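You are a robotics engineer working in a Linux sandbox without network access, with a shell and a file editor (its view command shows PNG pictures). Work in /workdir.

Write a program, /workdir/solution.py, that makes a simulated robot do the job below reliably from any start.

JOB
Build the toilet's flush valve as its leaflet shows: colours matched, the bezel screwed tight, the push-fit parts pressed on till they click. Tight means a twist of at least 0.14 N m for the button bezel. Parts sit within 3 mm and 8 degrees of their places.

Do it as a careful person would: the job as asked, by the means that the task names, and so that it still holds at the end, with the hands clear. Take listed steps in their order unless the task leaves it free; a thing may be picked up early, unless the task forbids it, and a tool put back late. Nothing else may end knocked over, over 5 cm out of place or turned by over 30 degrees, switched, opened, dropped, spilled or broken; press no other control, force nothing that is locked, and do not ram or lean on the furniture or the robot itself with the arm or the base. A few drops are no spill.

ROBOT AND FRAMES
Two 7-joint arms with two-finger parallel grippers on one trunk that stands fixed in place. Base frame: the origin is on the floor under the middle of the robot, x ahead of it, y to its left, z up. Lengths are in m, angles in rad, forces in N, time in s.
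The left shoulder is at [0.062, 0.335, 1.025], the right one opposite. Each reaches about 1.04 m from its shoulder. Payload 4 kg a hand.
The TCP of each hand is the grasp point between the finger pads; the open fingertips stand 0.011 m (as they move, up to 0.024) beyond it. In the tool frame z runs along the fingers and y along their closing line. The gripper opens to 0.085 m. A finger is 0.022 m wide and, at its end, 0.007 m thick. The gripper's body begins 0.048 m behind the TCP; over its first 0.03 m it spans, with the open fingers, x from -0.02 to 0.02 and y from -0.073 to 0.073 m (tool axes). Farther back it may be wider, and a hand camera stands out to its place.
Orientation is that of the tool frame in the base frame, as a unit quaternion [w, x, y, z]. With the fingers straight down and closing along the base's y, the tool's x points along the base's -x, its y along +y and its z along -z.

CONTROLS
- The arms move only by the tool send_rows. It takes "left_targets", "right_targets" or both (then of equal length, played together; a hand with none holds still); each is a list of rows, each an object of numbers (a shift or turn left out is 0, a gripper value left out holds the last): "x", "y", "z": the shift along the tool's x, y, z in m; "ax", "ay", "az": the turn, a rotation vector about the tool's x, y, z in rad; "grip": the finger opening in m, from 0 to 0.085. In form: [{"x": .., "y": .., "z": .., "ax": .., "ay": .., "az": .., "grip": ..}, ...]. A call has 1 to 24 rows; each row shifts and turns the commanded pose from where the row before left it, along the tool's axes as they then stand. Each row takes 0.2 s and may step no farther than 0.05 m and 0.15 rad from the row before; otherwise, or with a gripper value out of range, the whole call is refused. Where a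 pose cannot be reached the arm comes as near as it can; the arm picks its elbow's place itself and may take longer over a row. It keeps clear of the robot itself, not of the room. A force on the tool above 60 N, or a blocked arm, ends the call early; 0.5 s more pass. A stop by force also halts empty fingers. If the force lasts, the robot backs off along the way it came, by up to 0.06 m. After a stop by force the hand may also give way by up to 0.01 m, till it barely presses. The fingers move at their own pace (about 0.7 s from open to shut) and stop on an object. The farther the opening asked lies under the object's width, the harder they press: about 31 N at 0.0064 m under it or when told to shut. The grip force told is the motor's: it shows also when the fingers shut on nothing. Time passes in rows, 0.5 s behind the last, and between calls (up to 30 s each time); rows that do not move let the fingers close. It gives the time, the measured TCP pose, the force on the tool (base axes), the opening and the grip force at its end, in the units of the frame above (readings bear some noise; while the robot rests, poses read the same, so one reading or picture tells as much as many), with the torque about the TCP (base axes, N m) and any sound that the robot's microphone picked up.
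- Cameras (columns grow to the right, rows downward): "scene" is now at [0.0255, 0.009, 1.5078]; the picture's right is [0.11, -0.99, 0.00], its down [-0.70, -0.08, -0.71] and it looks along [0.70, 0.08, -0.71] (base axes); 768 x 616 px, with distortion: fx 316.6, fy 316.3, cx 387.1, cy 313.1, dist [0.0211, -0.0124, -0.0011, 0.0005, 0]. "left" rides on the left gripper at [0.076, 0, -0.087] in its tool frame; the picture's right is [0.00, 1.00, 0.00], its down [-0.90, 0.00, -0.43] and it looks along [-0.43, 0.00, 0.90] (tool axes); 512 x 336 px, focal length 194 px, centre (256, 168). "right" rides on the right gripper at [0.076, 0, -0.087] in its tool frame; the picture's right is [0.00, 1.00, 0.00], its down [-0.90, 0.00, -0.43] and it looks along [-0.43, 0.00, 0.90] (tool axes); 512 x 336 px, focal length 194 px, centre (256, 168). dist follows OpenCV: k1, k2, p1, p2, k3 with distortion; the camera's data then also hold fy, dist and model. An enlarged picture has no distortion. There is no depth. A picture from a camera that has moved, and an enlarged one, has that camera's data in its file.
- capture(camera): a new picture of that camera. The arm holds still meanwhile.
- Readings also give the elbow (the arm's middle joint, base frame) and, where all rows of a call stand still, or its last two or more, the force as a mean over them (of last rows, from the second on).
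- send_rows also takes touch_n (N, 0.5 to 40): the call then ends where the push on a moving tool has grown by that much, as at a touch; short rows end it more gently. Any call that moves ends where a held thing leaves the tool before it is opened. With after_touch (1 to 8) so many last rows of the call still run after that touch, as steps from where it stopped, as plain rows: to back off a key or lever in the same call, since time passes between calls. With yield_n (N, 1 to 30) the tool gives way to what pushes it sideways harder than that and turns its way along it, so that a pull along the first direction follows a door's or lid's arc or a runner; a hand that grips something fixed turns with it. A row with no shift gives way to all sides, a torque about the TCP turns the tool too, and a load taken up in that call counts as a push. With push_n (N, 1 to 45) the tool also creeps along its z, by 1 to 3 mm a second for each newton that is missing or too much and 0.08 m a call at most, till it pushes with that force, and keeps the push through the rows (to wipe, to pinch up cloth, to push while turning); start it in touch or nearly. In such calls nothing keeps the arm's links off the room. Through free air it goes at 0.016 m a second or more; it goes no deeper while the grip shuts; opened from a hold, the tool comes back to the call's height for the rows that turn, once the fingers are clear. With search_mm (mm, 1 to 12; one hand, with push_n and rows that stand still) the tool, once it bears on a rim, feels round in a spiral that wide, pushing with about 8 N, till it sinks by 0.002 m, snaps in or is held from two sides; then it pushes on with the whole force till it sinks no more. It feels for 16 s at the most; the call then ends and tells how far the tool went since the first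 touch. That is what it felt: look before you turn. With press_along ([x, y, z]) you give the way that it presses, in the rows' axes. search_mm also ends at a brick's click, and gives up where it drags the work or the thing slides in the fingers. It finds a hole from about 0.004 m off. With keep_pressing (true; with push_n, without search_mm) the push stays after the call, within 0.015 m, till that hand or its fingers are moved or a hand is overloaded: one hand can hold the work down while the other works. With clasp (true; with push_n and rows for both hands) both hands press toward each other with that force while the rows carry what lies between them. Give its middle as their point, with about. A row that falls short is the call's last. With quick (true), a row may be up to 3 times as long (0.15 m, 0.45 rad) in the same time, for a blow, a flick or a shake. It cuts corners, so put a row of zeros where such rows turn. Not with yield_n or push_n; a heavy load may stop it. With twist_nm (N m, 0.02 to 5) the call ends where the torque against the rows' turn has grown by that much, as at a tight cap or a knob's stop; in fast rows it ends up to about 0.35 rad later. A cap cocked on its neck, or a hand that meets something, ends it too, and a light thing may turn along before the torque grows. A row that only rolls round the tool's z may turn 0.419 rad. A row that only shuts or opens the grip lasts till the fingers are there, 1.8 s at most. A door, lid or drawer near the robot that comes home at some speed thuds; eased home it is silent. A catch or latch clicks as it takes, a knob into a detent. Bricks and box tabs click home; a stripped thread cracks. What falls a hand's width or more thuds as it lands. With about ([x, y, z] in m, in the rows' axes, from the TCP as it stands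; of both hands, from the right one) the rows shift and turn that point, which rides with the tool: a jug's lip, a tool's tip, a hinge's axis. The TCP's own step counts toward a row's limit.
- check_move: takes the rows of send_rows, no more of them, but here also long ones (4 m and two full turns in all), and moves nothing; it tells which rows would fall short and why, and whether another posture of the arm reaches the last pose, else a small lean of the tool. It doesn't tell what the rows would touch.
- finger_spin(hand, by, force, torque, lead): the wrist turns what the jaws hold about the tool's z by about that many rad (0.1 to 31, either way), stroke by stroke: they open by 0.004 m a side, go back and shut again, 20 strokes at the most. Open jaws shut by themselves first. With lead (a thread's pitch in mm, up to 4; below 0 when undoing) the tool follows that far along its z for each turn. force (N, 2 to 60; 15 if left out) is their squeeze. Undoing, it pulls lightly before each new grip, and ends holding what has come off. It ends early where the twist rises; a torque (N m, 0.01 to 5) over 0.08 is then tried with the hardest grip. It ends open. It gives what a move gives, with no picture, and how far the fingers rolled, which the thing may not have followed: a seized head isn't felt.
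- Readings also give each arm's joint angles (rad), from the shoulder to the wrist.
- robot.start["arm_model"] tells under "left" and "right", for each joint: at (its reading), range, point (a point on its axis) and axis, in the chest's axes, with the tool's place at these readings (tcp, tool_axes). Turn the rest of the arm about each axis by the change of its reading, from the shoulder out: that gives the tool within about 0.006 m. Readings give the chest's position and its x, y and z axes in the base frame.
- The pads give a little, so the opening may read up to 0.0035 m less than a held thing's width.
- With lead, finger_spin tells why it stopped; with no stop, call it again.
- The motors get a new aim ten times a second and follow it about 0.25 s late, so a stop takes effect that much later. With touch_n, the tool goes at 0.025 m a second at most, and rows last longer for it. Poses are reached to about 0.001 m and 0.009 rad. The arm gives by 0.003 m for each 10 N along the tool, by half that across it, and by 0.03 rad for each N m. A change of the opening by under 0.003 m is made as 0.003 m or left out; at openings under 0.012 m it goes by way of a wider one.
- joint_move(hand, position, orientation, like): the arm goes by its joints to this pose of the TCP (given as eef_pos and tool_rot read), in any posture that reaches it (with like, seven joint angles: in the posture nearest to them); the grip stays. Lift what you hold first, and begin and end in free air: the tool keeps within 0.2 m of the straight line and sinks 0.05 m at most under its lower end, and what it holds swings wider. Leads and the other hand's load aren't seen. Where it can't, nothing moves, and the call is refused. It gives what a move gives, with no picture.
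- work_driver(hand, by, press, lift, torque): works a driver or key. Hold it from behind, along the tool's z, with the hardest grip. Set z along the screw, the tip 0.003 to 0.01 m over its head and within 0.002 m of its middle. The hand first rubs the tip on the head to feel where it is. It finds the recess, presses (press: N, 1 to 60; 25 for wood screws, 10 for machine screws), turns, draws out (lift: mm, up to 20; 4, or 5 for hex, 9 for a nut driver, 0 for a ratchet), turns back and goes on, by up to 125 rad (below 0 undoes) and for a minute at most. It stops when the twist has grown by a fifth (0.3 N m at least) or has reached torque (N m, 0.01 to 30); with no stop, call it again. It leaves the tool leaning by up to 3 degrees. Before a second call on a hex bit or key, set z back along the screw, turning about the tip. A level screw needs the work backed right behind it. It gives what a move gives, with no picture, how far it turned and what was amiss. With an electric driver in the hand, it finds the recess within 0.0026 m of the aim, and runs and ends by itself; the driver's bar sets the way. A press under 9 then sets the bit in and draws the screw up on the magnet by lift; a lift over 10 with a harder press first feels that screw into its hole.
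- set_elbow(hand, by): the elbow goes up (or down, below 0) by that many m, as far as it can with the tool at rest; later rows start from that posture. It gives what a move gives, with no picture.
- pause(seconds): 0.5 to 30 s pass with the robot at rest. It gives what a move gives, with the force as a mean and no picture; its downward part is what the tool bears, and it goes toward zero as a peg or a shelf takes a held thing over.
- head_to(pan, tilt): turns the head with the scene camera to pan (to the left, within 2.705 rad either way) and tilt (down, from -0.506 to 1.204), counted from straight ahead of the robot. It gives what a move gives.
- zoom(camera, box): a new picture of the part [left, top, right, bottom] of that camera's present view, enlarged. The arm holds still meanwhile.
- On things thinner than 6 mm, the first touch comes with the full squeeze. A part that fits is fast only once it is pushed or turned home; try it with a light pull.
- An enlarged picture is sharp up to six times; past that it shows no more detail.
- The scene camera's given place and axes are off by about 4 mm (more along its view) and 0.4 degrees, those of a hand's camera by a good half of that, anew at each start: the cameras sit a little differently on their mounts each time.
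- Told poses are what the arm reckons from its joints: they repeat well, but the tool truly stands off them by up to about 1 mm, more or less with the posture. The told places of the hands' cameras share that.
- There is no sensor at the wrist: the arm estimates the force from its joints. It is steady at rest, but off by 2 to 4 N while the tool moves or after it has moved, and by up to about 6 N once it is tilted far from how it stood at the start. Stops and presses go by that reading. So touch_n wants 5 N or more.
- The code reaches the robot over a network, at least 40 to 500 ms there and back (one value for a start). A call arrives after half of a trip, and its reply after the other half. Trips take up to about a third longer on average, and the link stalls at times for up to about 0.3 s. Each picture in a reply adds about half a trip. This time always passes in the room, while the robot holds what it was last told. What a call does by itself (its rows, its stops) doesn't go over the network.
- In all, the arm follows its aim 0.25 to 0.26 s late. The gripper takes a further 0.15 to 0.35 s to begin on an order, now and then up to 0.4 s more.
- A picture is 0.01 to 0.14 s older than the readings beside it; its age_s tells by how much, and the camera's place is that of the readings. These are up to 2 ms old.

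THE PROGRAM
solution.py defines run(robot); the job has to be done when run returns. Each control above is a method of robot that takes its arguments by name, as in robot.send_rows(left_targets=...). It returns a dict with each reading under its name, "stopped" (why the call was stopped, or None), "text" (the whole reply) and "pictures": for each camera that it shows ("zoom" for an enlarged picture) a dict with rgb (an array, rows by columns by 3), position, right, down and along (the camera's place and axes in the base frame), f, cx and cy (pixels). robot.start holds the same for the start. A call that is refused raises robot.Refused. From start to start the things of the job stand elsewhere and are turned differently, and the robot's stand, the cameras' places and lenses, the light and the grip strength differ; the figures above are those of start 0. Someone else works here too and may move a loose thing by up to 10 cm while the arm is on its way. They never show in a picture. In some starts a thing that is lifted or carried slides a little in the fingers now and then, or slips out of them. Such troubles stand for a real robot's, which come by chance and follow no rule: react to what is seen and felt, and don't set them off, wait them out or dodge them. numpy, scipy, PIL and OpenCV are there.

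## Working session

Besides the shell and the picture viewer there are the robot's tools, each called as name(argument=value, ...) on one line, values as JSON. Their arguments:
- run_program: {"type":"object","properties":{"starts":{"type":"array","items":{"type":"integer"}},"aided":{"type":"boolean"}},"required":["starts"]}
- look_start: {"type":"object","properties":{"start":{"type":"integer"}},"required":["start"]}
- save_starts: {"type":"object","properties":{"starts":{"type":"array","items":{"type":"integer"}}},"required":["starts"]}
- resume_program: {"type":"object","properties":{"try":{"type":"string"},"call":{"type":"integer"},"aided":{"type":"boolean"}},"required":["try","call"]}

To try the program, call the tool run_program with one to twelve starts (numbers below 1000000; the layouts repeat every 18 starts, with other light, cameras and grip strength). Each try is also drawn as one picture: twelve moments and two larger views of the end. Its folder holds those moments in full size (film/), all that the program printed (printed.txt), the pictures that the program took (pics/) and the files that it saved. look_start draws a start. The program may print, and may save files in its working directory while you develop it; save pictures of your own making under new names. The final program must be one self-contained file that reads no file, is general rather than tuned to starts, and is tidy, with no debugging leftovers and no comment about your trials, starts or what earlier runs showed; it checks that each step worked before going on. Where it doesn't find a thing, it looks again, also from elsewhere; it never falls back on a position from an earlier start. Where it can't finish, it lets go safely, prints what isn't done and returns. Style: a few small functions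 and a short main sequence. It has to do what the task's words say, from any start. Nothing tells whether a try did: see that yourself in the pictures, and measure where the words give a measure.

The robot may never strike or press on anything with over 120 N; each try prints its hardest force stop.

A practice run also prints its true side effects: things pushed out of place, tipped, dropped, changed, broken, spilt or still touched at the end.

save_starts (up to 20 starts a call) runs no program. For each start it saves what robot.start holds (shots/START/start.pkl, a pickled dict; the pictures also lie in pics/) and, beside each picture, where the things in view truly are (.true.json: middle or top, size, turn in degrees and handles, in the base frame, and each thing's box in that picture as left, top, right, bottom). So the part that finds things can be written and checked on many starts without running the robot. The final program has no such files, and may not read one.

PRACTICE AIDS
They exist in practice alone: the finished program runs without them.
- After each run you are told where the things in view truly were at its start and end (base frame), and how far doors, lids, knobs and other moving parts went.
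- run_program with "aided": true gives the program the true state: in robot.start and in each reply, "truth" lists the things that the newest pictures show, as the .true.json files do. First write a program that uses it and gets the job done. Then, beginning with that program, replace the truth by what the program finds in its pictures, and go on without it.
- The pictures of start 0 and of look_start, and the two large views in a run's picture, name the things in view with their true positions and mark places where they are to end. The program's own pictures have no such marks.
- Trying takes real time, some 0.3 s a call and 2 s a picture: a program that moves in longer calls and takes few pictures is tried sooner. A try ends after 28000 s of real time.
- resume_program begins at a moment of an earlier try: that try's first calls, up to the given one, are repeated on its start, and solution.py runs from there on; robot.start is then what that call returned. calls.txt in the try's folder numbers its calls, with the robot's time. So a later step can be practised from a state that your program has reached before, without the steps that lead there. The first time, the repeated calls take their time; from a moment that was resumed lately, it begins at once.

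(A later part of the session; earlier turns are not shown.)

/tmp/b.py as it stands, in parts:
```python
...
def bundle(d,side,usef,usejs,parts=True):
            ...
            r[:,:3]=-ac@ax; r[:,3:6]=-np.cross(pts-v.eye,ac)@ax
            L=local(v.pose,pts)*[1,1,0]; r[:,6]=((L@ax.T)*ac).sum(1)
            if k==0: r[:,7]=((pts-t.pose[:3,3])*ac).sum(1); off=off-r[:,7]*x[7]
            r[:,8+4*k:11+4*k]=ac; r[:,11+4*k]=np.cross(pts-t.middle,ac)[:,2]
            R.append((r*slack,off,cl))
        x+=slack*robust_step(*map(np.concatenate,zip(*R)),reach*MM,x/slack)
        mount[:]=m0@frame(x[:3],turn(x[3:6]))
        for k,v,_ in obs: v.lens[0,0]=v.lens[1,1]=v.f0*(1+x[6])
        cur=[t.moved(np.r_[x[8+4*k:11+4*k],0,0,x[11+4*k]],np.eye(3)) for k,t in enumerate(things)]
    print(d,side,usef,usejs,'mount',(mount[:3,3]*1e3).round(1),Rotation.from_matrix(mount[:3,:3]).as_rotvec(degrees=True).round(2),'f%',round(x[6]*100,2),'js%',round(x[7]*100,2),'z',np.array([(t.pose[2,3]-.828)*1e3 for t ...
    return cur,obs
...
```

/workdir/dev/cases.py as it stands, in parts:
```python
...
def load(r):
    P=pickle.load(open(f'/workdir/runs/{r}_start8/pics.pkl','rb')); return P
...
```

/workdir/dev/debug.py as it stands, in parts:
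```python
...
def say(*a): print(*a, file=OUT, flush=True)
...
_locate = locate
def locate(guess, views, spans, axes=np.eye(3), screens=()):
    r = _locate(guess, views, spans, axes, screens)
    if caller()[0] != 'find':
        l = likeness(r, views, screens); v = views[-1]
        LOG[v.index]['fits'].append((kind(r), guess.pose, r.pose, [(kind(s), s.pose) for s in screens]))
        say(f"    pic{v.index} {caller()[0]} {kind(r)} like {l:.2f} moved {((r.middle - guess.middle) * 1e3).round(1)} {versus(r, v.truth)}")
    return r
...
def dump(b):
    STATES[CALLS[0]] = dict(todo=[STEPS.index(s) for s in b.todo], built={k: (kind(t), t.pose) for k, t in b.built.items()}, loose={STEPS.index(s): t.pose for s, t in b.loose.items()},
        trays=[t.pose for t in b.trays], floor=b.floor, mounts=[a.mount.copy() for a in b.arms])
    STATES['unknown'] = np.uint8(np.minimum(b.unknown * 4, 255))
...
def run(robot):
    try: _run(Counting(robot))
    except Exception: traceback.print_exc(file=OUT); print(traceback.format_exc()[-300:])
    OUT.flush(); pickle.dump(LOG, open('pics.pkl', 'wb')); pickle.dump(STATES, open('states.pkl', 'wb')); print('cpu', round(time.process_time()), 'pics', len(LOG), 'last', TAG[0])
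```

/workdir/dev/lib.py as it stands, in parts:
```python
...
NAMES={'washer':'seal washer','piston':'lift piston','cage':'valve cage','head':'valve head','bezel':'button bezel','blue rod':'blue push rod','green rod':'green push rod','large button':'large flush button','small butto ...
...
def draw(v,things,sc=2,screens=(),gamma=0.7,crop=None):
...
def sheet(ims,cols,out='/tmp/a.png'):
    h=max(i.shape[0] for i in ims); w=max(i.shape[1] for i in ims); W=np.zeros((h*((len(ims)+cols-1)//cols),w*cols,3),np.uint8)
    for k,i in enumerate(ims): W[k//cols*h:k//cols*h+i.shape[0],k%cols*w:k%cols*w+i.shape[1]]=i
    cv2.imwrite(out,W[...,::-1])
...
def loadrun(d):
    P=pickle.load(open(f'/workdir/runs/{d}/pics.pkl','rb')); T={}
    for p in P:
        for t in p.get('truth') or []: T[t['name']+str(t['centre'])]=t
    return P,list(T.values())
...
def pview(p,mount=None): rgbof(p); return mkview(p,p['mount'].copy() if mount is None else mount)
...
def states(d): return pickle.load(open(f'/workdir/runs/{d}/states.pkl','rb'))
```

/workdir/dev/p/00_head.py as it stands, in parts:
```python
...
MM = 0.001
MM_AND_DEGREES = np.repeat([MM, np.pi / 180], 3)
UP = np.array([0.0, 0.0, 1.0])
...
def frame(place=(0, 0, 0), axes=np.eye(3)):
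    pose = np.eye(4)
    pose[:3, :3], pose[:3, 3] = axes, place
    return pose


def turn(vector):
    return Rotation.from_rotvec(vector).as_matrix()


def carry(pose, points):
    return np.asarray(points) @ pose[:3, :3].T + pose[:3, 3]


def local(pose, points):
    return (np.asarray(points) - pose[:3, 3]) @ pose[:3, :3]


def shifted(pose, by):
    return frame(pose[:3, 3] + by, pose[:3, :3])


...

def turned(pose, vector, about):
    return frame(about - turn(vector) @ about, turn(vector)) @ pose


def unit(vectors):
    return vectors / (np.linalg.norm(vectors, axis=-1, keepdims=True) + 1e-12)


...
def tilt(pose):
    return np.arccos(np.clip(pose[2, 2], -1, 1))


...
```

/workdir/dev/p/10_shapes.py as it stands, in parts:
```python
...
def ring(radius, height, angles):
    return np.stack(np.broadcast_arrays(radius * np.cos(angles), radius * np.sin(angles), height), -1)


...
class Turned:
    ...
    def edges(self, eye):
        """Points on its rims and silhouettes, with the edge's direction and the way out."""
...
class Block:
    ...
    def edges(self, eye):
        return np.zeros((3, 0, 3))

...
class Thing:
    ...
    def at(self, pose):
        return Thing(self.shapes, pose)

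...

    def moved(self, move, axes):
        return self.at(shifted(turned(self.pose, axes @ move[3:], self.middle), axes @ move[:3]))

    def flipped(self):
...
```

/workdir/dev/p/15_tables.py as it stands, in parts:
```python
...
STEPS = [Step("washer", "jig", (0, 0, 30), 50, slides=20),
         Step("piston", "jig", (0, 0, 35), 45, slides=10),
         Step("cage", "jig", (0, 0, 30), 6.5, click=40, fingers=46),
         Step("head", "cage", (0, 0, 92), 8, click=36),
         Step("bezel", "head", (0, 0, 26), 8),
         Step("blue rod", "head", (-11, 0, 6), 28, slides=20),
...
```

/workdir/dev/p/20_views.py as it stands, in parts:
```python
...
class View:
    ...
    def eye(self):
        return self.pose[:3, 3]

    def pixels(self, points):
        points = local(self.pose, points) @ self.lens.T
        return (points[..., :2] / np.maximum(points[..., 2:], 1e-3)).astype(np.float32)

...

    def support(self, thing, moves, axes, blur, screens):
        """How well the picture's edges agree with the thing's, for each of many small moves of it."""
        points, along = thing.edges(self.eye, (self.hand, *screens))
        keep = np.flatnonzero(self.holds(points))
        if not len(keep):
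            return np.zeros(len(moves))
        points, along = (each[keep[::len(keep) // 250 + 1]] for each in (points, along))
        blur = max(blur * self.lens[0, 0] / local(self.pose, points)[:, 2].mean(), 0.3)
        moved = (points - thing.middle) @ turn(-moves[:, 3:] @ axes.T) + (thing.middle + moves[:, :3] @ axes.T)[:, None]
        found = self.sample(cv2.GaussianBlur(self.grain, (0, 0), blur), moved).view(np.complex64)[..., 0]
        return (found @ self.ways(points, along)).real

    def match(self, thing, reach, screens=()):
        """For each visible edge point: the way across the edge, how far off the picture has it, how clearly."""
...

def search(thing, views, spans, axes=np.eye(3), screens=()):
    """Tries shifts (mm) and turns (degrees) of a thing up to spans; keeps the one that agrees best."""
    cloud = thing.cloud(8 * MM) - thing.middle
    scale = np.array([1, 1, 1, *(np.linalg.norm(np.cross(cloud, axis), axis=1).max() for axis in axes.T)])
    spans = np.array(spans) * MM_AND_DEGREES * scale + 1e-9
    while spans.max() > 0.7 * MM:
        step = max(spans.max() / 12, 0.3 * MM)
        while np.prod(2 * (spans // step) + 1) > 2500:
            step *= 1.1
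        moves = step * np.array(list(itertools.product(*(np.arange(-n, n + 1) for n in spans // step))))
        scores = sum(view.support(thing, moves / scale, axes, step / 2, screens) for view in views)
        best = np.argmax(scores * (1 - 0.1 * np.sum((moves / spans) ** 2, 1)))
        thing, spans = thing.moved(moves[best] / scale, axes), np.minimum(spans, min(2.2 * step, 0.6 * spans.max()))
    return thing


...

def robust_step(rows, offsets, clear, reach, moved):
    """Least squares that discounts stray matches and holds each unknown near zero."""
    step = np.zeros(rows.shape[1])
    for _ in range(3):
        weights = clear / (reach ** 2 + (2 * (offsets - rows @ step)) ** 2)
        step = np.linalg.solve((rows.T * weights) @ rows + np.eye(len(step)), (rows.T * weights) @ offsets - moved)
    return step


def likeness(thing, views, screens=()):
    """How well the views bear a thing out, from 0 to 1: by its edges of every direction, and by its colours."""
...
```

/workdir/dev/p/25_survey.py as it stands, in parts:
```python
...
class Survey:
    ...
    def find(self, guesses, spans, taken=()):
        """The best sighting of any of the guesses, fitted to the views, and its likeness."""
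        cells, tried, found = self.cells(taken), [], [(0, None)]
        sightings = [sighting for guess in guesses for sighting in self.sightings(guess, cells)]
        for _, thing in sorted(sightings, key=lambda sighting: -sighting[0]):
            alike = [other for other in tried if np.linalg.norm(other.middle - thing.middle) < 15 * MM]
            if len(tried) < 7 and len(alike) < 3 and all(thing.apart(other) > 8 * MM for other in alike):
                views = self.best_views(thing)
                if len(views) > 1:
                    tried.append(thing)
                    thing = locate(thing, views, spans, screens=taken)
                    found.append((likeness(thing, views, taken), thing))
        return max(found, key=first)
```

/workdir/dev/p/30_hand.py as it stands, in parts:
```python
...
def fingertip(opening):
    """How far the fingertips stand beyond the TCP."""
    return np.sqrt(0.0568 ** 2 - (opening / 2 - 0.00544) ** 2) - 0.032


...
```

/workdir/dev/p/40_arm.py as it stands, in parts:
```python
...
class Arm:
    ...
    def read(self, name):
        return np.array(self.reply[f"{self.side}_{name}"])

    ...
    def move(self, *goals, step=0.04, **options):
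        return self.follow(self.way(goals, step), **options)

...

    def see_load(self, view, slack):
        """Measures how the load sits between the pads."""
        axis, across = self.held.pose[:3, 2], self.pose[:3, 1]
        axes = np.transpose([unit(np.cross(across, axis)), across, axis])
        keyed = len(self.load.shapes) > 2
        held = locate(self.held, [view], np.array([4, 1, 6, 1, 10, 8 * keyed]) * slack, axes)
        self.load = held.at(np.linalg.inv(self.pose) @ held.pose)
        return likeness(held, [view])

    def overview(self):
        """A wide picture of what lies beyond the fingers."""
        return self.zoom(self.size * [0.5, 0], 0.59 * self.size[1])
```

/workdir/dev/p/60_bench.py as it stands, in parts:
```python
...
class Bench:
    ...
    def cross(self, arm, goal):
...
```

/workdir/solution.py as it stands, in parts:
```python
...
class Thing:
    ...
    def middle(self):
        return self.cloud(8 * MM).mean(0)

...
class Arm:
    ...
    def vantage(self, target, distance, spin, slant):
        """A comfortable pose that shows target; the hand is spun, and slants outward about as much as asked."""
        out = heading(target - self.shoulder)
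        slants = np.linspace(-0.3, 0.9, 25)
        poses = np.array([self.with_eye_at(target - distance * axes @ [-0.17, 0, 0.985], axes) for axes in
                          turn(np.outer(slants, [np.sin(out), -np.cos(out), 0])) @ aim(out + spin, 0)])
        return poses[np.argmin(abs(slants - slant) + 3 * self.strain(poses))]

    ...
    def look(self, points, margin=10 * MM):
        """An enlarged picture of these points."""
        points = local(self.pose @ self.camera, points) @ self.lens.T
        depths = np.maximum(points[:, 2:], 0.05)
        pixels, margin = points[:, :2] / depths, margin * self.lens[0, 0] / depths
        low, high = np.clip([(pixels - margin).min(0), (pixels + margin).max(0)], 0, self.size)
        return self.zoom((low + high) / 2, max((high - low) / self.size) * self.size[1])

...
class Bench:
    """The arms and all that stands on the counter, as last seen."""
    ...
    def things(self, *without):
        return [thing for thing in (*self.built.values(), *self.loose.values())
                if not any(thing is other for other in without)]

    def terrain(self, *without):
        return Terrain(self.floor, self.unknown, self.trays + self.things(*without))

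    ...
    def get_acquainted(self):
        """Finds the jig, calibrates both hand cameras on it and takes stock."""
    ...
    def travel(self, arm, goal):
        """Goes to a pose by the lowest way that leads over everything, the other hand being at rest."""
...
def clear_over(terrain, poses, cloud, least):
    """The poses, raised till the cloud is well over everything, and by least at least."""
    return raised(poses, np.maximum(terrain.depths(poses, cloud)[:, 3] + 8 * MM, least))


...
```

```bash
cd /workdir && python - <<'E'
import re
def sub(f,a,b,n=1):
    s=open(f).read(); assert s.count(a)>=1,(f,a); open(f,'w').write(s.replace(a,b) if n==0 else s.replace(a,b,n))
sub('dev/p/10_shapes.py','''    def moved(self, move, axes):
        return self.at(shifted(turned(self.pose, axes @ move[3:], self.middle), axes @ move[:3]))
''','''    def moved(self, move, about):
        """The thing after a shift and a turn that are given in the frame about."""
        return self.at(about @ frame(move[:3], turn(move[3:])) @ np.linalg.inv(about) @ self.pose)
''')
sub('dev/p/00_head.py','''def turned(pose, vector, about):
    return frame(about - turn(vector) @ about, turn(vector)) @ pose


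''','')
s=open('dev/p/20_views.py').read()
s=s.replace('def support(self, thing, moves, axes, blur, screens):','def support(self, thing, moves, about, blur, screens):')
s=s.replace('''        moved = (points - thing.middle) @ turn(-moves[:, 3:] @ axes.T) + (thing.middle + moves[:, :3] @ axes.T)[:, None]
''','''        moved = carry(about, local(about, points) @ turn(-moves[:, 3:]) + moves[:, None, :3])
''')
a=s.index('def search('); b=s.index('def robust_step')
s=s[:a]+'''def search(guess, views, spans, about, screens=()):
    """Tries shifts (mm) and turns (degrees) of a thing up to spans; gives the one that agrees best."""
    cloud, moved = local(about, guess.cloud(8 * MM)), np.zeros(6)
    scale = np.array([1, 1, 1, *(np.linalg.norm(np.cross(cloud, axis), axis=1).max() for axis in np.eye(3))])
    spans = np.array(spans) * MM_AND_DEGREES * scale + 1e-9
    while spans.max() > 0.7 * MM:
        step = max(spans.max() / 12, 0.3 * MM)
        while np.prod(2 * (spans // step) + 1) > 2500:
            step *= 1.1
        moves = step * np.array(list(itertools.product(*(np.arange(-n, n + 1) for n in spans // step))))
        thing, pivot = guess.moved(moved, about), about @ frame(moved[:3])
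        scores = sum(view.support(thing, moves / scale, pivot, step / 2, screens) for view in views)
        moved += moves[np.argmax(scores * (1 - 0.1 * np.sum((moves / spans) ** 2, 1)))] / scale
        spans = np.minimum(spans, min(2.2 * step, 0.6 * spans.max()))
    return moved


def locate(guess, views, spans, screens=(), about=None):
    """Searches a thing in the views, then fits it to its edges. Its apparent size is trusted to a percent or so."""
    about = frame(guess.middle) if about is None else about
    moved, slack = search(guess, views, spans, about, screens), np.array(spans) * MM_AND_DEGREES / 3 + 1e-6
    for reach in np.array([1, 0.7, 0.5, 0.4, 0.3]) * MM:
        thing = guess.moved(moved, about)
        points, across, offsets, clear = map(np.concatenate, zip(*(v.match(thing, reach, screens) for v in views)))
        lever, way = local(about, points) - moved[:3], across @ about[:3, :3]
        size = 0.012 * np.sum((points - thing.middle) * across, 1)
        rows = np.column_stack([np.hstack([way, np.cross(lever, way)]) * slack, size])
        moved += slack * robust_step(rows, offsets, clear, reach, np.append(moved / slack, 0))[:6]
    return guess.moved(moved, about)


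def calibrate(guess, views):
    """Fits a standing thing and, with it, the mount of the one camera that took the views."""
    slack = np.tile(MM_AND_DEGREES, 2) * [5, 5, 5, 0.05, 0.05, 3, 3, 3, 3, 0.35, 0.35, 0.35]
    moved, thing, about = np.zeros(12), guess, frame(guess.middle)
    for span, reach in (12, 2), (6, 1.3), (0, 1), (0, 0.7), (0, 0.5), (0, 0.4):
        found = []
        for view in views:
            seen, axes = thing.moved(search(thing, [view], [span, span, 0, 0, 0, span / 2], about), about), view.pose[:3, :3]
            points, across, offsets, clear = view.match(seen, reach * MM)
            offsets += np.sum(across * (points - carry(thing.pose, local(seen.pose, points))), 1)
            rows = np.hstack([across, np.cross(points - thing.middle, across),
                              -across @ axes, -np.cross(points - view.eye, across) @ axes])
            found.append((rows * slack, offsets, clear))
        moved += slack * robust_step(*map(np.concatenate, zip(*found)), reach * MM, moved / slack)
        thing, views[0].mount[:] = guess.moved(moved[:6], about), frame(moved[6:9], turn(moved[9:]))
    return thing


'''+s[b:]
open('dev/p/20_views.py','w').write(s)
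sub('dev/p/25_survey.py','locate(thing, views, spans, screens=taken)','locate(thing, views, spans, taken)')
s=open('dev/p/40_arm.py').read()
a=s.index('    def see_load('); b=s.index('    def overview')
s=s[:a]+'''    def see_load(self, view):
        """Measures how the load sits between the pads: it may have slid down or swung. Gives its likeness."""
        axis, across = self.held.pose[:3, 2], self.pose[:3, 1]
        about = frame(self.pose[:3, 3], np.transpose([unit(np.cross(across, axis)), across, axis]))
        about = shifted(about, self.pose[:3, 2] * (fingertip(self.opening) - 9 * MM))
        held = locate(self.held, [view], [2.5, 2.5, 12, 1.5, 12, 8 * (len(self.load.shapes) > 2)], about=about)
        self.load = held.at(np.linalg.inv(self.pose) @ held.pose)
        return likeness(held, [view])

'''+s[b:]
open('dev/p/40_arm.py','w').write(s)
E
cat > /tmp/t1.py <<'E'
exec(open('/workdir/dev/lib.py').read())
def versus(t,truth,k):
    ts=[x for x in truth if x['name']==NAMES.get(k,'flush valve outlet')]
    if not ts: return ''
    h=local(t.pose,t.cloud(MM))[:,2].max(); c=carry(t.pose,[0,0,h/2]); x=min(ts,key=lambda x:np.linalg.norm(c-x['centre']))
    return f"err{((c-x['centre'])*1e3).round(1)} tilt {np.degrees(tilt(t.pose)):.1f}/{x['tilt']}"
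class A(Arm):
    def __init__(s,p,load): s.p=p; s.load=load
    pose=property(lambda s:s.p['tool']); opening=property(lambda s:s.p['width'])
if __name__=='__main__':
  for d in '024_start8','024_start1','024_start14':
    P,T=loadrun(d); S=states(d); s0=S[min(k for k in S if k!='unknown')]; loose={STEPS[i].part:thing(STEPS[i].part,p) for i,p in s0['loose'].items()}
    for i,p in enumerate(P):
        if not p['fits']: continue
        v=pview(p); k=p['tag']
        if p['kind'][0]=='look_over':
            loose[k]=r=locate(loose[k],[v],[7,7,0,0,0,0]); print(d,i,k,'over',round(likeness(r,[v]),2),versus(r,p['truth'],k)); old=p['fits'][0][2]; new=r.pose; n=0
        elif p['kind'][0]=='line_up':
            if n==0: a=A(p,thing(k,np.linalg.inv(p['tool'])@p['fits'][0][1]@np.linalg.inv(old)@new))
            a.p=p; n+=1; b=a.held.middle; t0=time.time(); l=a.see_load(v); print(d,i,k,'load',round(l,2),((a.held.middle-b)*1e3).round(1),versus(a.held,p['truth'],k),'| jig',versus(thing('jig',p['fits'][1][2]),p['truth'],'jig'),round(time.time()-t0,1))
E
OMP_NUM_THREADS=1 python /tmp/t1.py
```

```text
024_start8 24 washer over 0.65 err[-0.3  0.3  1.8] tilt 0.0/0
024_start8 25 washer over 0.64 err[-0.1 -0.1  1.8] tilt 0.0/0
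024_start8 26 washer load 0.59 [ 0.9  0.5 -0.3] err[0.3 0.1 1.3] tilt 0.6/0 | jig err[1.2 0.3 0.9] tilt 0.0/0 0.1
024_start8 27 washer load 0.66 [-0.2 -0.5  0.8] err[0.6 0.1 1.7] tilt 0.4/1 | jig err[0.7 0.3 0.9] tilt 0.0/0 0.1
024_start8 29 piston over 0.57 err[ 0.7 -0.1  0.4] tilt 0.0/0
024_start8 30 piston over 0.58 err[0.8 0.2 0.4] tilt 0.0/0
024_start8 31 piston load 0.54 [-0.1 -0.4 -0.1] err[0.4 0.4 0.8] tilt 0.5/0 | jig err[0.9 0.3 0.9] tilt 0.0/0 0.1
024_start8 32 piston load 0.46 [ 0.1  0.  -0.1] err[ 0.5  0.4 -0.1] tilt 0.9/1 | jig err[0.7 0.2 1. ] tilt 0.0/0 0.1
024_start8 34 cage over 0.39 err[ 0.4 -0.5  0.4] tilt 0.0/0
024_start8 35 cage over 0.33 err[0.8 0.2 0.4] tilt 0.0/0
024_start8 36 cage load 0.36 [ 0.2  0.1 -4.4] err[2.5 1.8 8. ] tilt 1.7/2 | jig err[1.2 0.3 1. ] tilt 0.0/0 0.1
024_start8 37 cage load 0.33 [-0.2 -0.3 -0.7] err[2.2 1.6 6.9] tilt 1.1/0 | jig err[1.  0.3 1.1] tilt 0.0/0 0.1
024_start1 24 washer over 0.63 err[-1.4 -1.2  1.4] tilt 0.0/0
024_start1 25 washer over 0.52 err[-1.1 -1.9  1.4] tilt 0.0/0
024_start1 26 washer load 0.56 [-0.5 -1.6  0.2] err[-1.2 -2.4  1. ] tilt 0.2/0 | jig err[-0.8 -1.5  0.9] tilt 0.0/0 0.1
024_start1 27 washer load 0.63 [ 0.4 -0.1  0.9] err[-0.9 -2.2  1.8] tilt 1.0/0 | jig err[-0.7 -1.5  1. ] tilt 0.0/0 0.1
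024_start1 29 piston over 0.4 err[-0.4 -1.   0.4] tilt 0.0/0
024_start1 30 piston over 0.45 err[ 0.8 -2.7  0.4] tilt 0.0/0
024_start1 31 piston load 0.44 [ 0.3 -0.5 -0.1] err[-1.  -2.4  0.7] tilt 0.4/1 | jig err[-0.8 -1.7  1. ] tilt 0.0/0 0.1
024_start1 32 piston load 0.51 [ 0.1 -0.4  1. ] err[-1.3 -2.4  1.1] tilt 0.2/0 | jig err[-1.2 -1.9  1.1] tilt 0.0/0 0.1
024_start1 34 cage over 0.38 err[-0.8 -2.6  0.4] tilt 0.0/0
024_start1 35 cage over 0.26 err[-1.2 -2.8  0.4] tilt 0.0/0
024_start1 36 cage load 0.35 [ 0.6 -0.9 -2. ] err[-1.  -1.7  1.8] tilt 0.8/1 | jig err[-0.2 -1.3  1.1] tilt 0.0/0 0.1
024_start1 37 cage load 0.29 [-0.1 -0.4  0.2] err[-1.  -1.8  1.2] tilt 0.7/1 | jig err[-0.7 -1.5  1.3] tilt 0.0/0 0.1
024_start14 24 washer over 0.66 err[ 0.3 -0.4  3.2] tilt 0.0/0
024_start14 25 washer over 0.55 err[ 0.1 -0.7  3.2] tilt 0.0/0
024_start14 26 washer load 0.67 [-0.8 -0.8 -0. ] err[-1.  -1.3  2.9] tilt 0.3/1 | jig err[-1.3 -1.7  0.8] tilt 0.0/0 0.1
024_start14 27 washer load 0.69 [-0.1 -0.3  1. ] err[-0.6 -1.4  3.2] tilt 1.1/1 | jig err[-1.4 -1.8  1.2] tilt 0.0/0 0.1
024_start14 29 piston over 0.43 err[ 0.9 -3.   0.3] tilt 0.0/0
024_start14 30 piston over 0.37 err[ 1.1 -3.2  0.3] tilt 0.0/0
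024_start14 31 piston load 0.55 [-0.3 -1.7  1.3] err[-1.4 -1.6  1.3] tilt 1.5/0 | jig err[-0.6 -2.1  1.2] tilt 0.0/0 0.1
024_start14 32 piston load 0.72 [ 0.3 -0.2  0.6] err[-0.8 -1.5  2.2] tilt 1.4/1 | jig err[-1.2 -1.8  1.3] tilt 0.0/0 0.1
024_start14 34 cage over 0.46 err[ 0.1 -2.5  0.3] tilt 0.0/0
024_start14 35 cage over 0.42 err[ 0.9 -3.3  0.3] tilt 0.0/0
024_start14 36 cage load 0.21 [ 0.1 -1.8 -1. ] err[-0.9 -1.3 -0.8] tilt 1.4/1 | jig err[-1.4 -2.2  1.3] tilt 0.0/0 0.1
024_start14 37 cage load 0.39 [-1.  -0.7  2.5] err[-1.3 -2.3  2.1] tilt 0.8/1 | jig err[-1.2 -2.3  1.4] tilt 0.0/0 0.1
```

```bash
cd /workdir && cat > /tmp/b4.py <<'E'
__name__='x'
exec(open('/tmp/b.py').read())
ims=[]
for d in '024_start8','024_start14':
    cur,obs=bundle(d,'left',0,0,True)
    L=[(k,v) for k,v,scr in obs if v.lens[0,0]>400 and k]
    for k,v in L[3],L[5]:
        t=cur[k]; t=t.at(shifted(t.pose,UP*(0.8322-t.pose[2,3]))); t=locate(t,[v],[2,2,0,0,0,0]); ims.append(draw(v,[t],3,crop=(800,800)))
sheet(ims,2)
E
OMP_NUM_THREADS=1 python /tmp/b4.py | cut -c1-200
```

```text
Traceback (most recent call last):
  File "/tmp/b4.py", line 5, in <module>
    cur,obs=bundle(d,'left',0,0,True)
            ~~~~~~^^^^^^^^^^^^^^^^^^^
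  File "<string>", line 30, in bundle
  File "<string>", line 196, in moved
ValueError: matmul: Input operand 1 has a mismatch in its core dimension 0, with gufunc signature (n?,k),(k,m?)->(n?,m?) (size 4 is different from 3)
```

View /tmp/a.png

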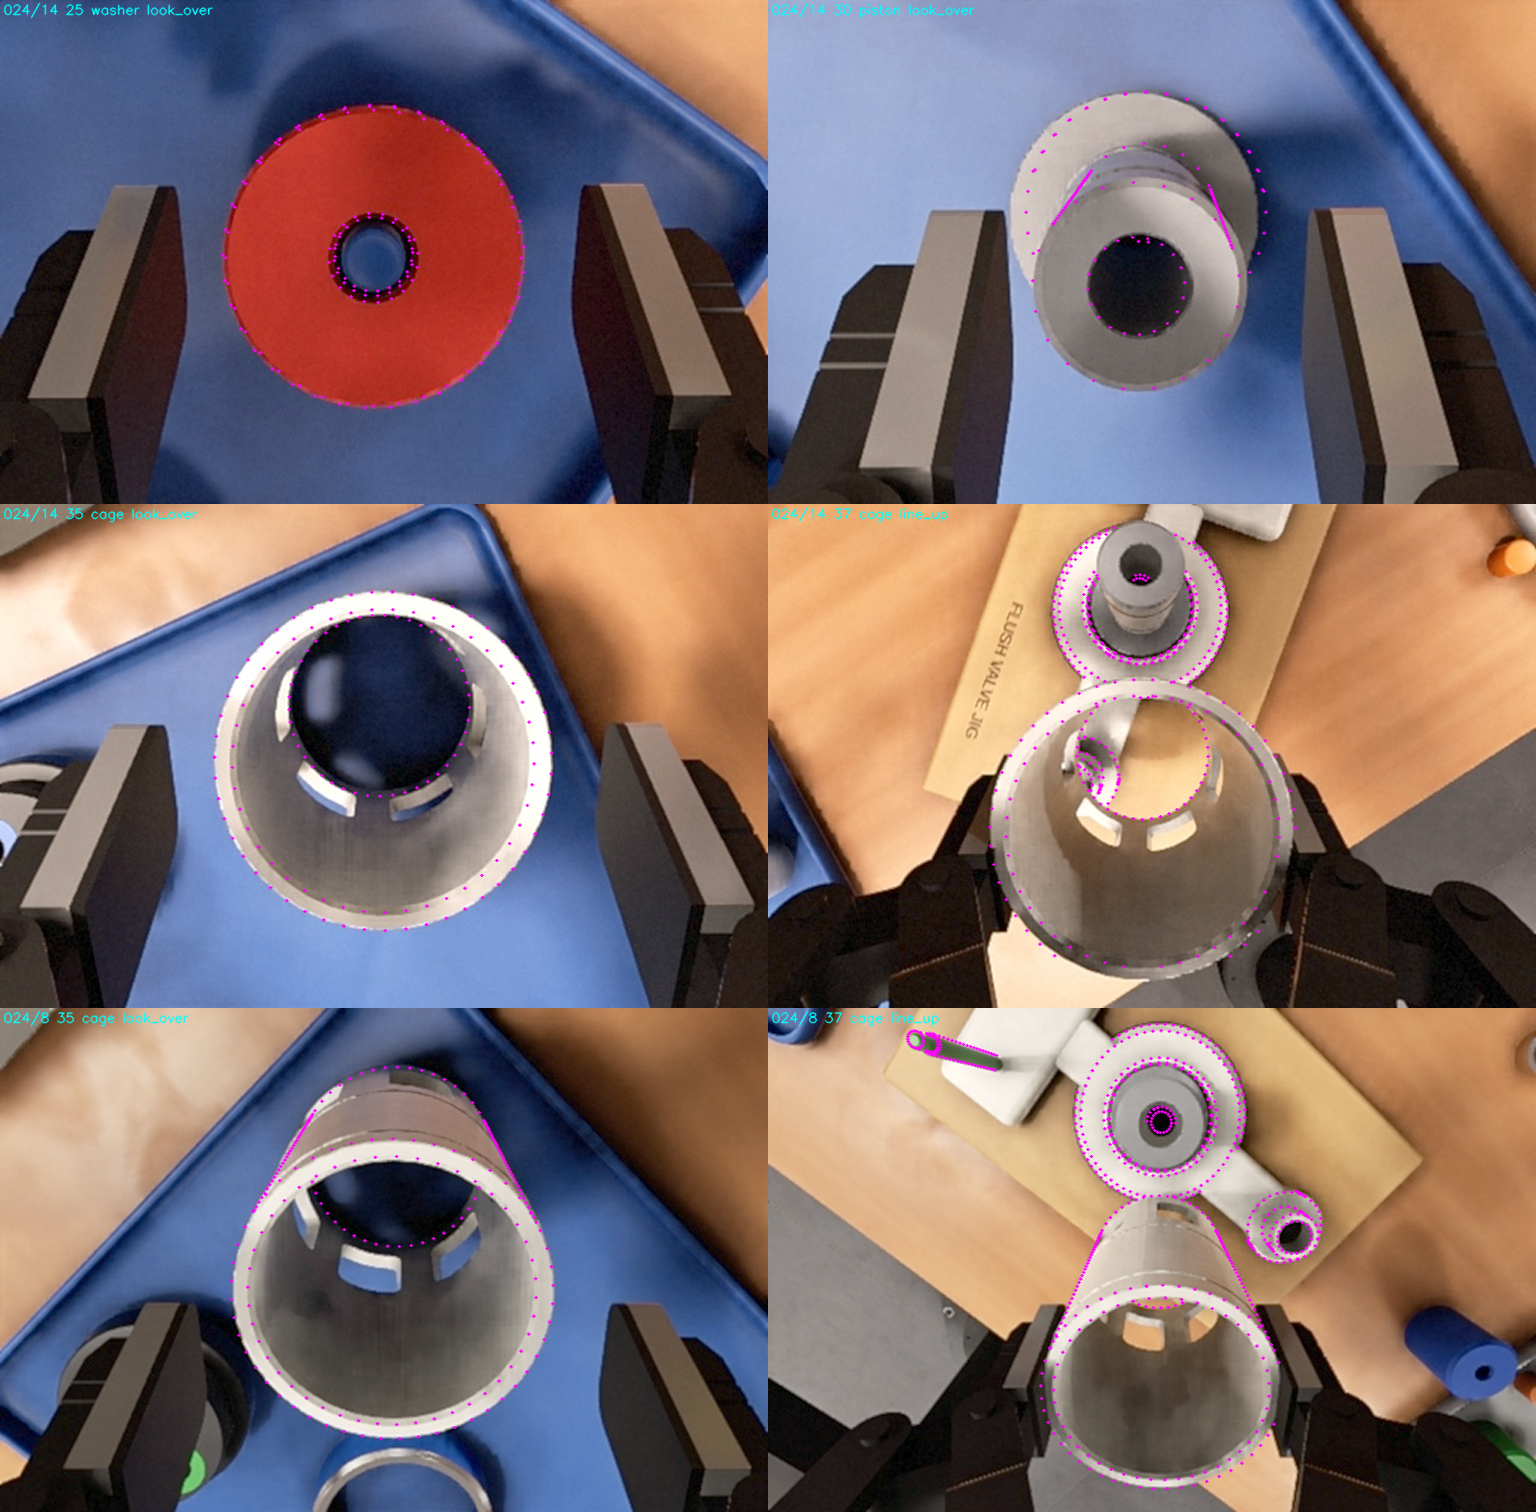

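```bash
cd /workdir && sed -i 's/x\[11+4\*k\]\],np.eye(3))/x[11+4*k]],frame(t.middle))/' /tmp/b.py && OMP_NUM_THREADS=1 python /tmp/b4.py | cut -c1-200
```

```text
024_start8 left 0 0 mount [-1.5 -0.5 -2.5] [ 0.03 -0.28  0.05] f% -0.0 js% 0.0 z [-0.4  3.9  2.8  3.9  3.5  3.8 14.2] ['cage', 'head', 'tube', 'piston', 'bezel', 'washer']
024_start14 left 0 0 mount [ 1.3 -1.7 -2.5] [ 0.   -0.12  0.22] f% -0.0 js% 0.0 z [-0.4  4.6  3.4  5.2  5.2  2.7 14.4] ['cage', 'head', 'tube', 'piston', 'bezel', 'washer']
```

View /tmp/a.png

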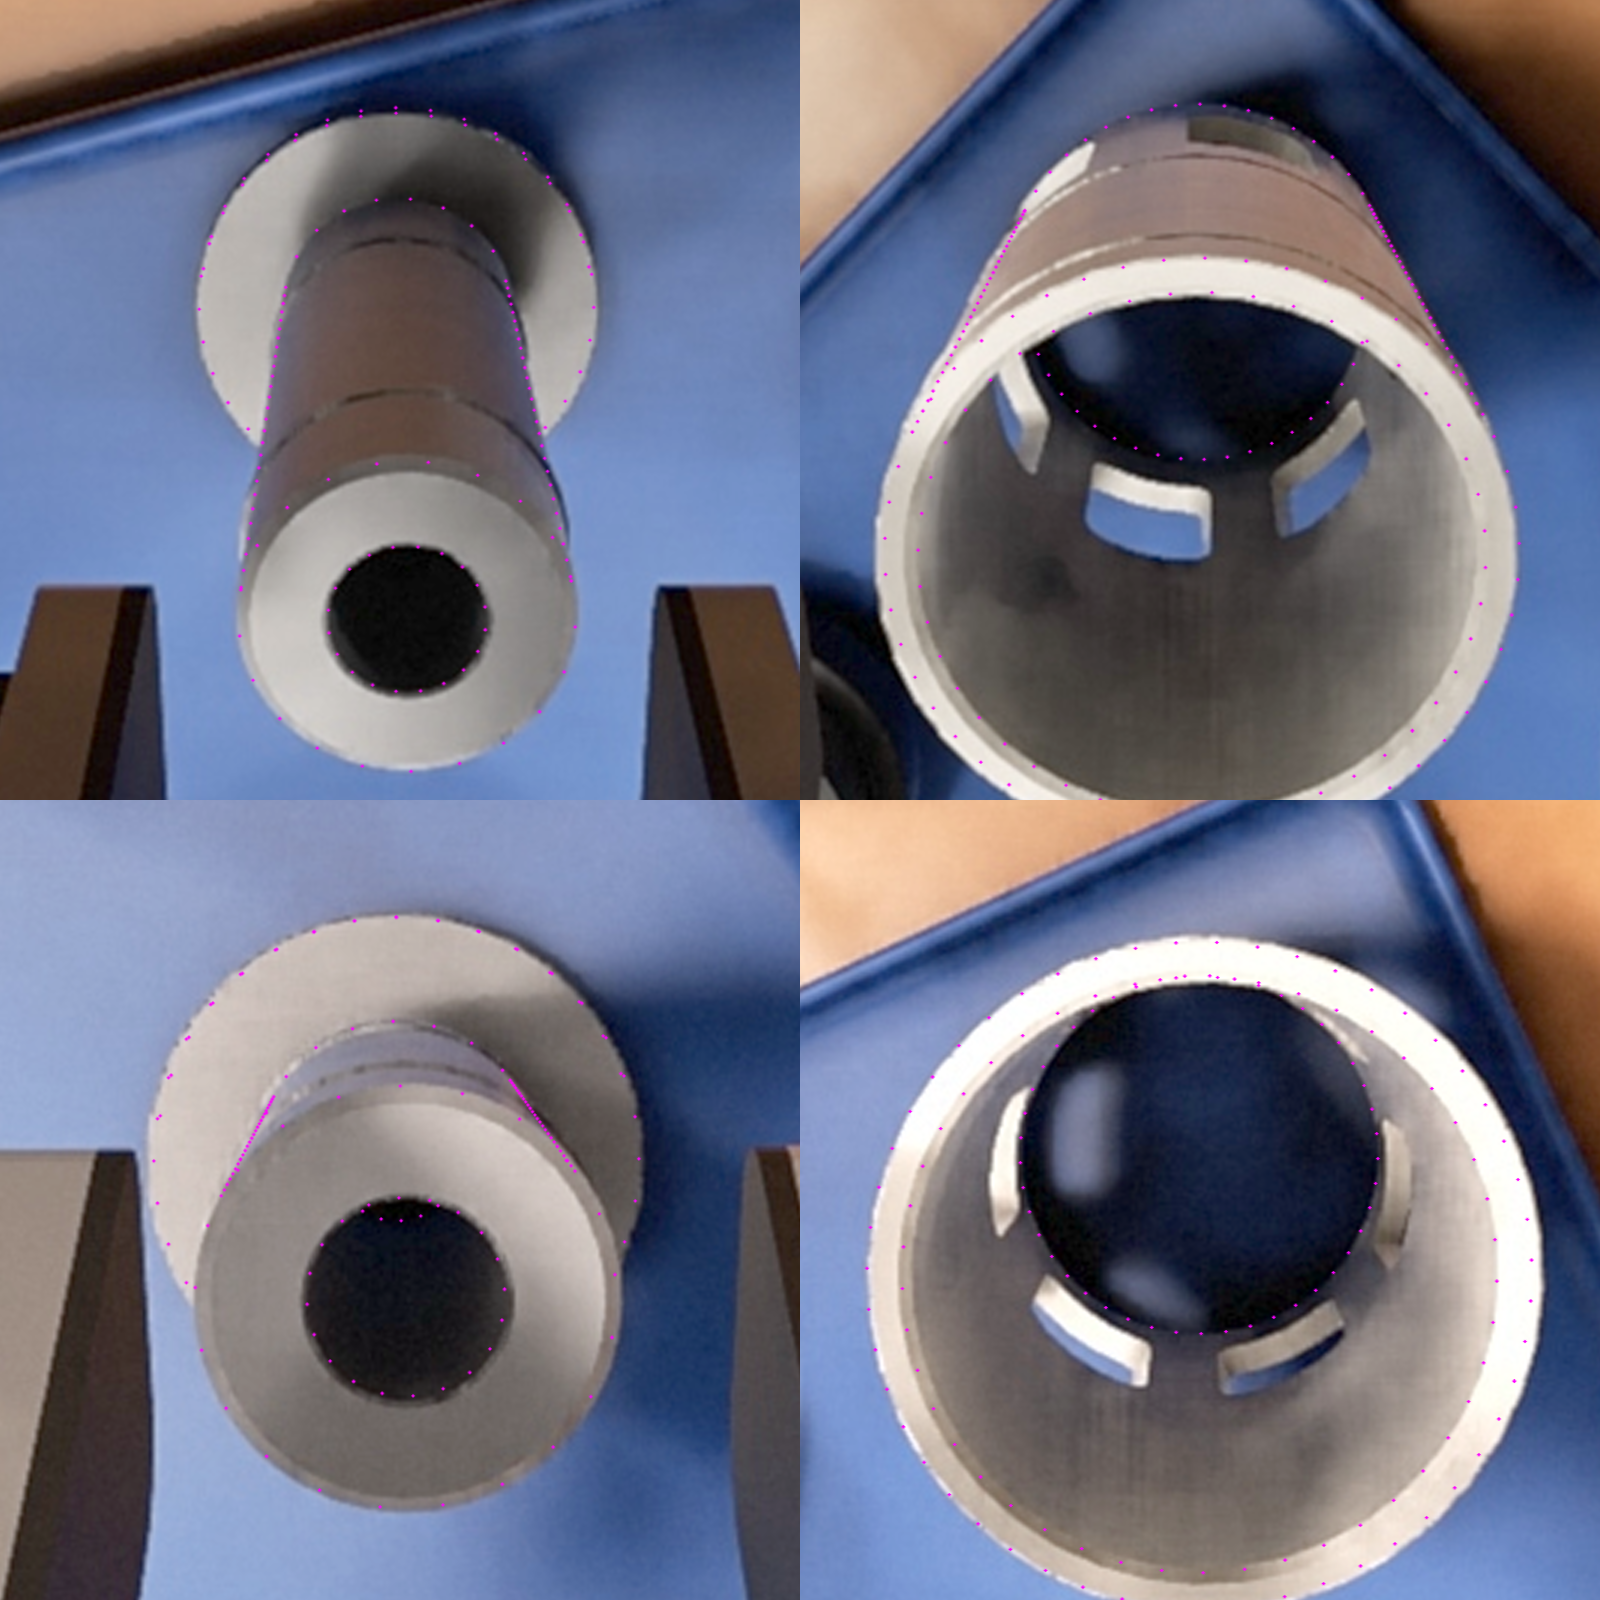

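```bash
cd /workdir && cat > /tmp/pol.py <<'E'
# polar edge profiles on a plane through a part: pol.py part z run...
exec(open('/workdir/dev/lib.py').read())
from scipy.signal import find_peaks
from scipy.optimize import minimize
def polar(v,pose,z,rmax,screens=()):
    rs=np.arange(0.5,rmax,0.05)*MM; an=np.linspace(0,2*np.pi,180,endpoint=False); img=cv2.GaussianBlur((v.rgb/255.).astype(np.float32),(0,0),0.5)
    def prof(c):
        pts=carry(pose,ring(rs[None],z*MM,an[:,None])+[c[0]*MM,c[1]*MM,0]); s=cv2.remap(img,v.pixels(pts),None,cv2.INTER_CUBIC)
        g=np.linalg.norm(s[:,2:]-s[:,:-2],axis=2); return g.mean(0)
    best=max(((np.sum(prof((a,b))**4),a,b) for a in np.arange(-1.2,1.3,.3) for b in np.arange(-1.2,1.3,.3)))
    c=minimize(lambda c:-np.log(np.sum(prof(c)**4)),best[1:],method='Nelder-Mead',options=dict(xatol=.02,initial_simplex=np.array(best[1:])+[[0,0],[.2,0],[0,.2]])).x
    g=prof(c); pk,_=find_peaks(g,prominence=g.max()*0.08)
    return c,[(round(rs[i+1]*1e3,2),round(g[i]/g.max(),1)) for i in pk]
if __name__=='__main__':
  name,z,rmax=sys.argv[1],float(sys.argv[2]),float(sys.argv[3])
  for d in sys.argv[4:]:
    P,T=loadrun(d)
    for i,p in enumerate(P):
        for k,g,r,scr in p['fits']:
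            if k==name and p['kind'][0]=='look_over' and tilt(r)<0.1:
                v=pview(p); t=thing(k,frame(r[:3,3])); h=local(t.pose,t.cloud(MM))[:,2].max()
                x=min([x for x in p['truth'] if x['name']==NAMES[k]],key=lambda x:np.linalg.norm(t.middle-x['centre'])); zz=x['centre'][2]-h/2
                zz=min([0.828,0.832,0.8408,zz+0.00071],key=lambda a:abs(a-zz))
                top=carry(r,[0,0,z*MM]); top=v.eye+(top-v.eye)*(zz+z*MM-v.eye[2])/(top[2]-v.eye[2])
                c,pk=polar(v,frame(top-UP*z*MM),z,rmax); print(d,i,p['hand'][0],round(np.linalg.norm(v.eye-top)*1e3),round(zz*1e3-828,1),' '.join(f'{a}({b})' for a,b in pk))
E
export OMP_NUM_THREADS=1; for a in "cage 100 32" "piston 82 14" "washer 5 24"; do echo $a; python /tmp/pol.py $a 024_start8 024_start1 024_start14; done
```

```text
cage 100 32
024_start8 34 l 194 4.0 0.85(0.4000000059604645) 1.95(0.30000001192092896) 5.45(0.20000000298023224) 25.35(1.0) 26.7(0.20000000298023224) 29.2(0.699999988079071)
024_start8 35 l 150 4.0 1.15(0.20000000298023224) 8.05(0.10000000149011612) 25.65(0.5) 26.6(0.30000001192092896) 29.15(1.0)
024_start1 34 l 185 4.0 2.2(0.30000001192092896) 5.55(0.20000000298023224) 25.35(1.0) 26.6(0.4000000059604645) 29.15(0.699999988079071)
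024_start1 35 l 143 4.0 5.0(0.30000001192092896) 7.4(0.30000001192092896) 25.35(1.0) 26.75(0.5) 29.25(0.800000011920929)
024_start14 34 l 202 4.0 9.4(0.20000000298023224) 12.15(0.20000000298023224) 25.45(1.0) 26.65(0.20000000298023224) 29.25(0.8999999761581421)
024_start14 35 l 155 4.0 25.4(0.6000000238418579) 26.65(0.20000000298023224) 29.2(1.0)
piston 82 14
024_start8 29 l 198 4.0 5.75(1.0) 11.1(0.4000000059604645) 11.85(0.30000001192092896)
024_start8 30 l 154 4.0 5.8(1.0) 11.1(0.4000000059604645)
024_start1 29 l 195 4.0 5.7(1.0) 11.15(0.30000001192092896) 11.95(0.30000001192092896)
024_start1 30 l 148 4.0 5.75(1.0) 11.15(0.4000000059604645) 12.2(0.5)
024_start14 29 l 205 4.0 5.65(1.0) 11.1(0.4000000059604645) 12.0(0.30000001192092896)
024_start14 30 l 155 4.0 6.0(1.0) 11.1(0.699999988079071) 12.05(0.800000011920929)
washer 5 24
024_start8 24 l 198 12.8 4.85(0.5) 5.75(0.4000000059604645) 6.45(1.0) 21.35(0.6000000238418579)
024_start8 25 l 154 12.8 4.95(0.4000000059604645) 6.5(1.0) 20.95(0.800000011920929)
024_start1 24 l 189 12.8 4.85(0.6000000238418579) 6.5(1.0) 21.4(0.699999988079071)
024_start1 25 l 142 12.8 6.65(0.4000000059604645) 21.5(1.0)
024_start14 24 l 205 12.8 4.7(0.6000000238418579) 5.7(0.5) 6.5(1.0) 20.9(0.4000000059604645) 21.7(0.699999988079071)
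024_start14 25 l 158 12.8 4.75(0.6000000238418579) 6.55(1.0) 21.75(0.800000011920929)
```

```bash
cd /workdir && cat > dev/collect4.py <<'E'

def _run(robot):
    bench = Bench(robot); bench.get_acquainted(); dump(bench)
    jig = bench.built['jig']
    todo = [(s.name, p) for s, p in bench.loose.items()] + [('jig', jig)]
    todo.sort(key=lambda a: -a[1].middle[1])
    for name, part in todo:
        TAG[0] = name; arm = bench.arms[int(part.middle[1] < 0.02)]; top = part.middle * [1, 1, 0] + UP * part.cloud()[:, 2].max()
        for spin, slant, dist in (0, 0.0, 0.16), (-1.0, 0.75, 0.17), (1.0, 0.75, 0.17):
            try:
                pose = arm.vantage(top, dist + 0.04 * (name == 'jig'), spin, slant)
                bench.travel(arm, clear_over(bench.terrain(), pose[None], arm.cloud(), 0)[0])
                view = arm.look(part.cloud()[part.cloud()[:, 2] > bench.floor + 0.022 * (name == 'jig')], 6 * MM)
                locate(part, [view], [5, 5, 0, 0, 0, 8 * (name in ('head', 'jig'))], bench.things(part))
            except Trouble as t: say(t)
E
cat dev/p/*.py dev/debug.py dev/collect4.py > solution.py; sed -i 's/^def locate(guess, views, spans, axes=np.eye(3), screens=()):/def locate(guess, views, spans, screens=(), about=None):/; s/r = _locate(guess, views, spans, axes, screens)/r = _locate(guess, views, spans, screens, about)/' dev/debug.py; cat dev/p/*.py dev/debug.py dev/collect4.py > solution.py; grep -n "about" dev/debug.py
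```

```text
33:def locate(guess, views, spans, screens=(), about=None):
34:    r = _locate(guess, views, spans, screens, about)
```

run_program(starts=[8,14], aided=true)

```text
start 8: the program ran to its end; ended at 466 s after 241 calls; force stops 0; side effects: none; picture: runs/025_start8/film.png
truly, at the start (base frame, m): flush valve outlet middle [0.631, 0.126, 0.876], turned -87.0 degrees; seal washer middle [0.581, 0.323, 0.843], turned -85.0 degrees; lift piston middle [0.697, 0.389, 0.873], turned -138.0 degrees; blue float middle [0.653, -0.08, 0.85], turned 37.0 degrees; blue push rod middle [0.707, -0.317, 0.852], turned -58.0 degrees; green float middle [0.623, -0.163, 0.847], turned -92.0 degrees; green push rod middle [0.616, -0.343, 0.852], turned -83.0 degrees; valve cage middle [0.668, 0.501, 0.882], turned -85.0 degrees; valve head middle [0.566, 0.492, 0.849], turned -85.0 degrees; button bezel middle [0.595, 0.41, 0.841], turned 94.0 degrees; overflow tube middle [0.682, 0.331, 0.879], turned -85.0 degrees; overflow funnel middle [0.616, -0.221, 0.85], turned -14.0 degrees; float stop middle [0.671, -0.149, 0.838], turned -27.0 degrees; float stop middle [0.582, -0.149, 0.838], turned 51.0 degrees; large flush button middle [0.545, -0.277, 0.842], turned 21.0 degrees; small flush button middle [0.675, -0.313, 0.842], turned 75.0 degrees
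truly, at the end (base frame, m): flush valve outlet middle [0.631, 0.126, 0.876], turned -87.0 degrees; seal washer middle [0.581, 0.323, 0.843], turned -85.0 degrees; lift piston middle [0.697, 0.389, 0.873], turned -138.0 degrees; blue float middle [0.653, -0.08, 0.85], turned 37.0 degrees; blue push rod middle [0.707, -0.317, 0.852], turned -58.0 degrees; green float middle [0.623, -0.163, 0.847], turned -92.0 degrees; green push rod middle [0.616, -0.343, 0.852], turned -83.0 degrees; valve cage middle [0.668, 0.501, 0.882], turned -85.0 degrees; valve head middle [0.566, 0.492, 0.849], turned -85.0 degrees; button bezel middle [0.595, 0.41, 0.841], turned 94.0 degrees; overflow tube middle [0.682, 0.331, 0.879], turned -85.0 degrees; overflow funnel middle [0.616, -0.221, 0.85], turned -14.0 degrees; float stop middle [0.671, -0.149, 0.838], turned -27.0 degrees; float stop middle [0.582, -0.149, 0.838], turned 51.0 degrees; large flush button middle [0.545, -0.277, 0.842], turned 21.0 degrees; small flush button middle [0.675, -0.313, 0.842], turned 75.0 degrees
cpu 74 pics 72 last green rod

start 14: the program ran to its end; ended at 489 s after 246 calls; force stops 0; side effects: none; picture: runs/025_start14/film.png
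truly, at the start (base frame, m): flush valve outlet middle [0.679, -0.079, 0.876], turned 127.0 degrees; seal washer middle [0.599, 0.167, 0.843], turned -96.0 degrees; lift piston middle [0.709, 0.241, 0.873], turned -96.0 degrees; blue float middle [0.716, -0.376, 0.854], turned -18.0 degrees; blue push rod middle [0.75, -0.483, 0.852], turned -33.0 degrees; green float middle [0.653, -0.321, 0.847], turned -10.0 degrees; green push rod middle [0.746, -0.423, 0.852], turned 156.0 degrees; valve cage middle [0.718, 0.326, 0.882], turned -96.0 degrees; valve head middle [0.616, 0.336, 0.849], turned -96.0 degrees; button bezel middle [0.608, 0.251, 0.841], turned -96.0 degrees; overflow tube middle [0.677, 0.146, 0.879], turned -39.0 degrees; overflow funnel middle [0.724, -0.298, 0.85], turned -90.0 degrees; float stop middle [0.71, -0.245, 0.834], turned 37.0 degrees; float stop middle [0.601, -0.246, 0.834], turned 157.0 degrees; large flush button middle [0.607, -0.473, 0.842], turned 165.0 degrees; small flush button middle [0.676, -0.505, 0.842], turned 167.0 degrees
truly, at the end (base frame, m): flush valve outlet middle [0.679, -0.079, 0.876], turned 127.0 degrees; seal washer middle [0.599, 0.167, 0.843], turned -96.0 degrees; lift piston middle [0.709, 0.241, 0.873], turned -96.0 degrees; blue float middle [0.716, -0.376, 0.854], turned -18.0 degrees; blue push rod middle [0.75, -0.483, 0.852], turned -33.0 degrees; green float middle [0.653, -0.321, 0.847], turned -10.0 degrees; green push rod middle [0.746, -0.423, 0.852], turned 156.0 degrees; valve cage middle [0.718, 0.326, 0.882], turned -96.0 degrees; valve head middle [0.616, 0.336, 0.849], turned -96.0 degrees; button bezel middle [0.608, 0.251, 0.841], turned -96.0 degrees; overflow tube middle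 [0.677, 0.146, 0.879], turned -39.0 degrees; overflow funnel middle [0.724, -0.298, 0.85], turned -90.0 degrees; float stop middle [0.71, -0.245, 0.834], turned 37.0 degrees; float stop middle [0.601, -0.246, 0.834], turned 157.0 degrees; large flush button middle [0.607, -0.473, 0.842], turned 165.0 degrees; small flush button middle [0.676, -0.505, 0.842], turned 167.0 degrees
cpu 75 pics 72 last small button
```

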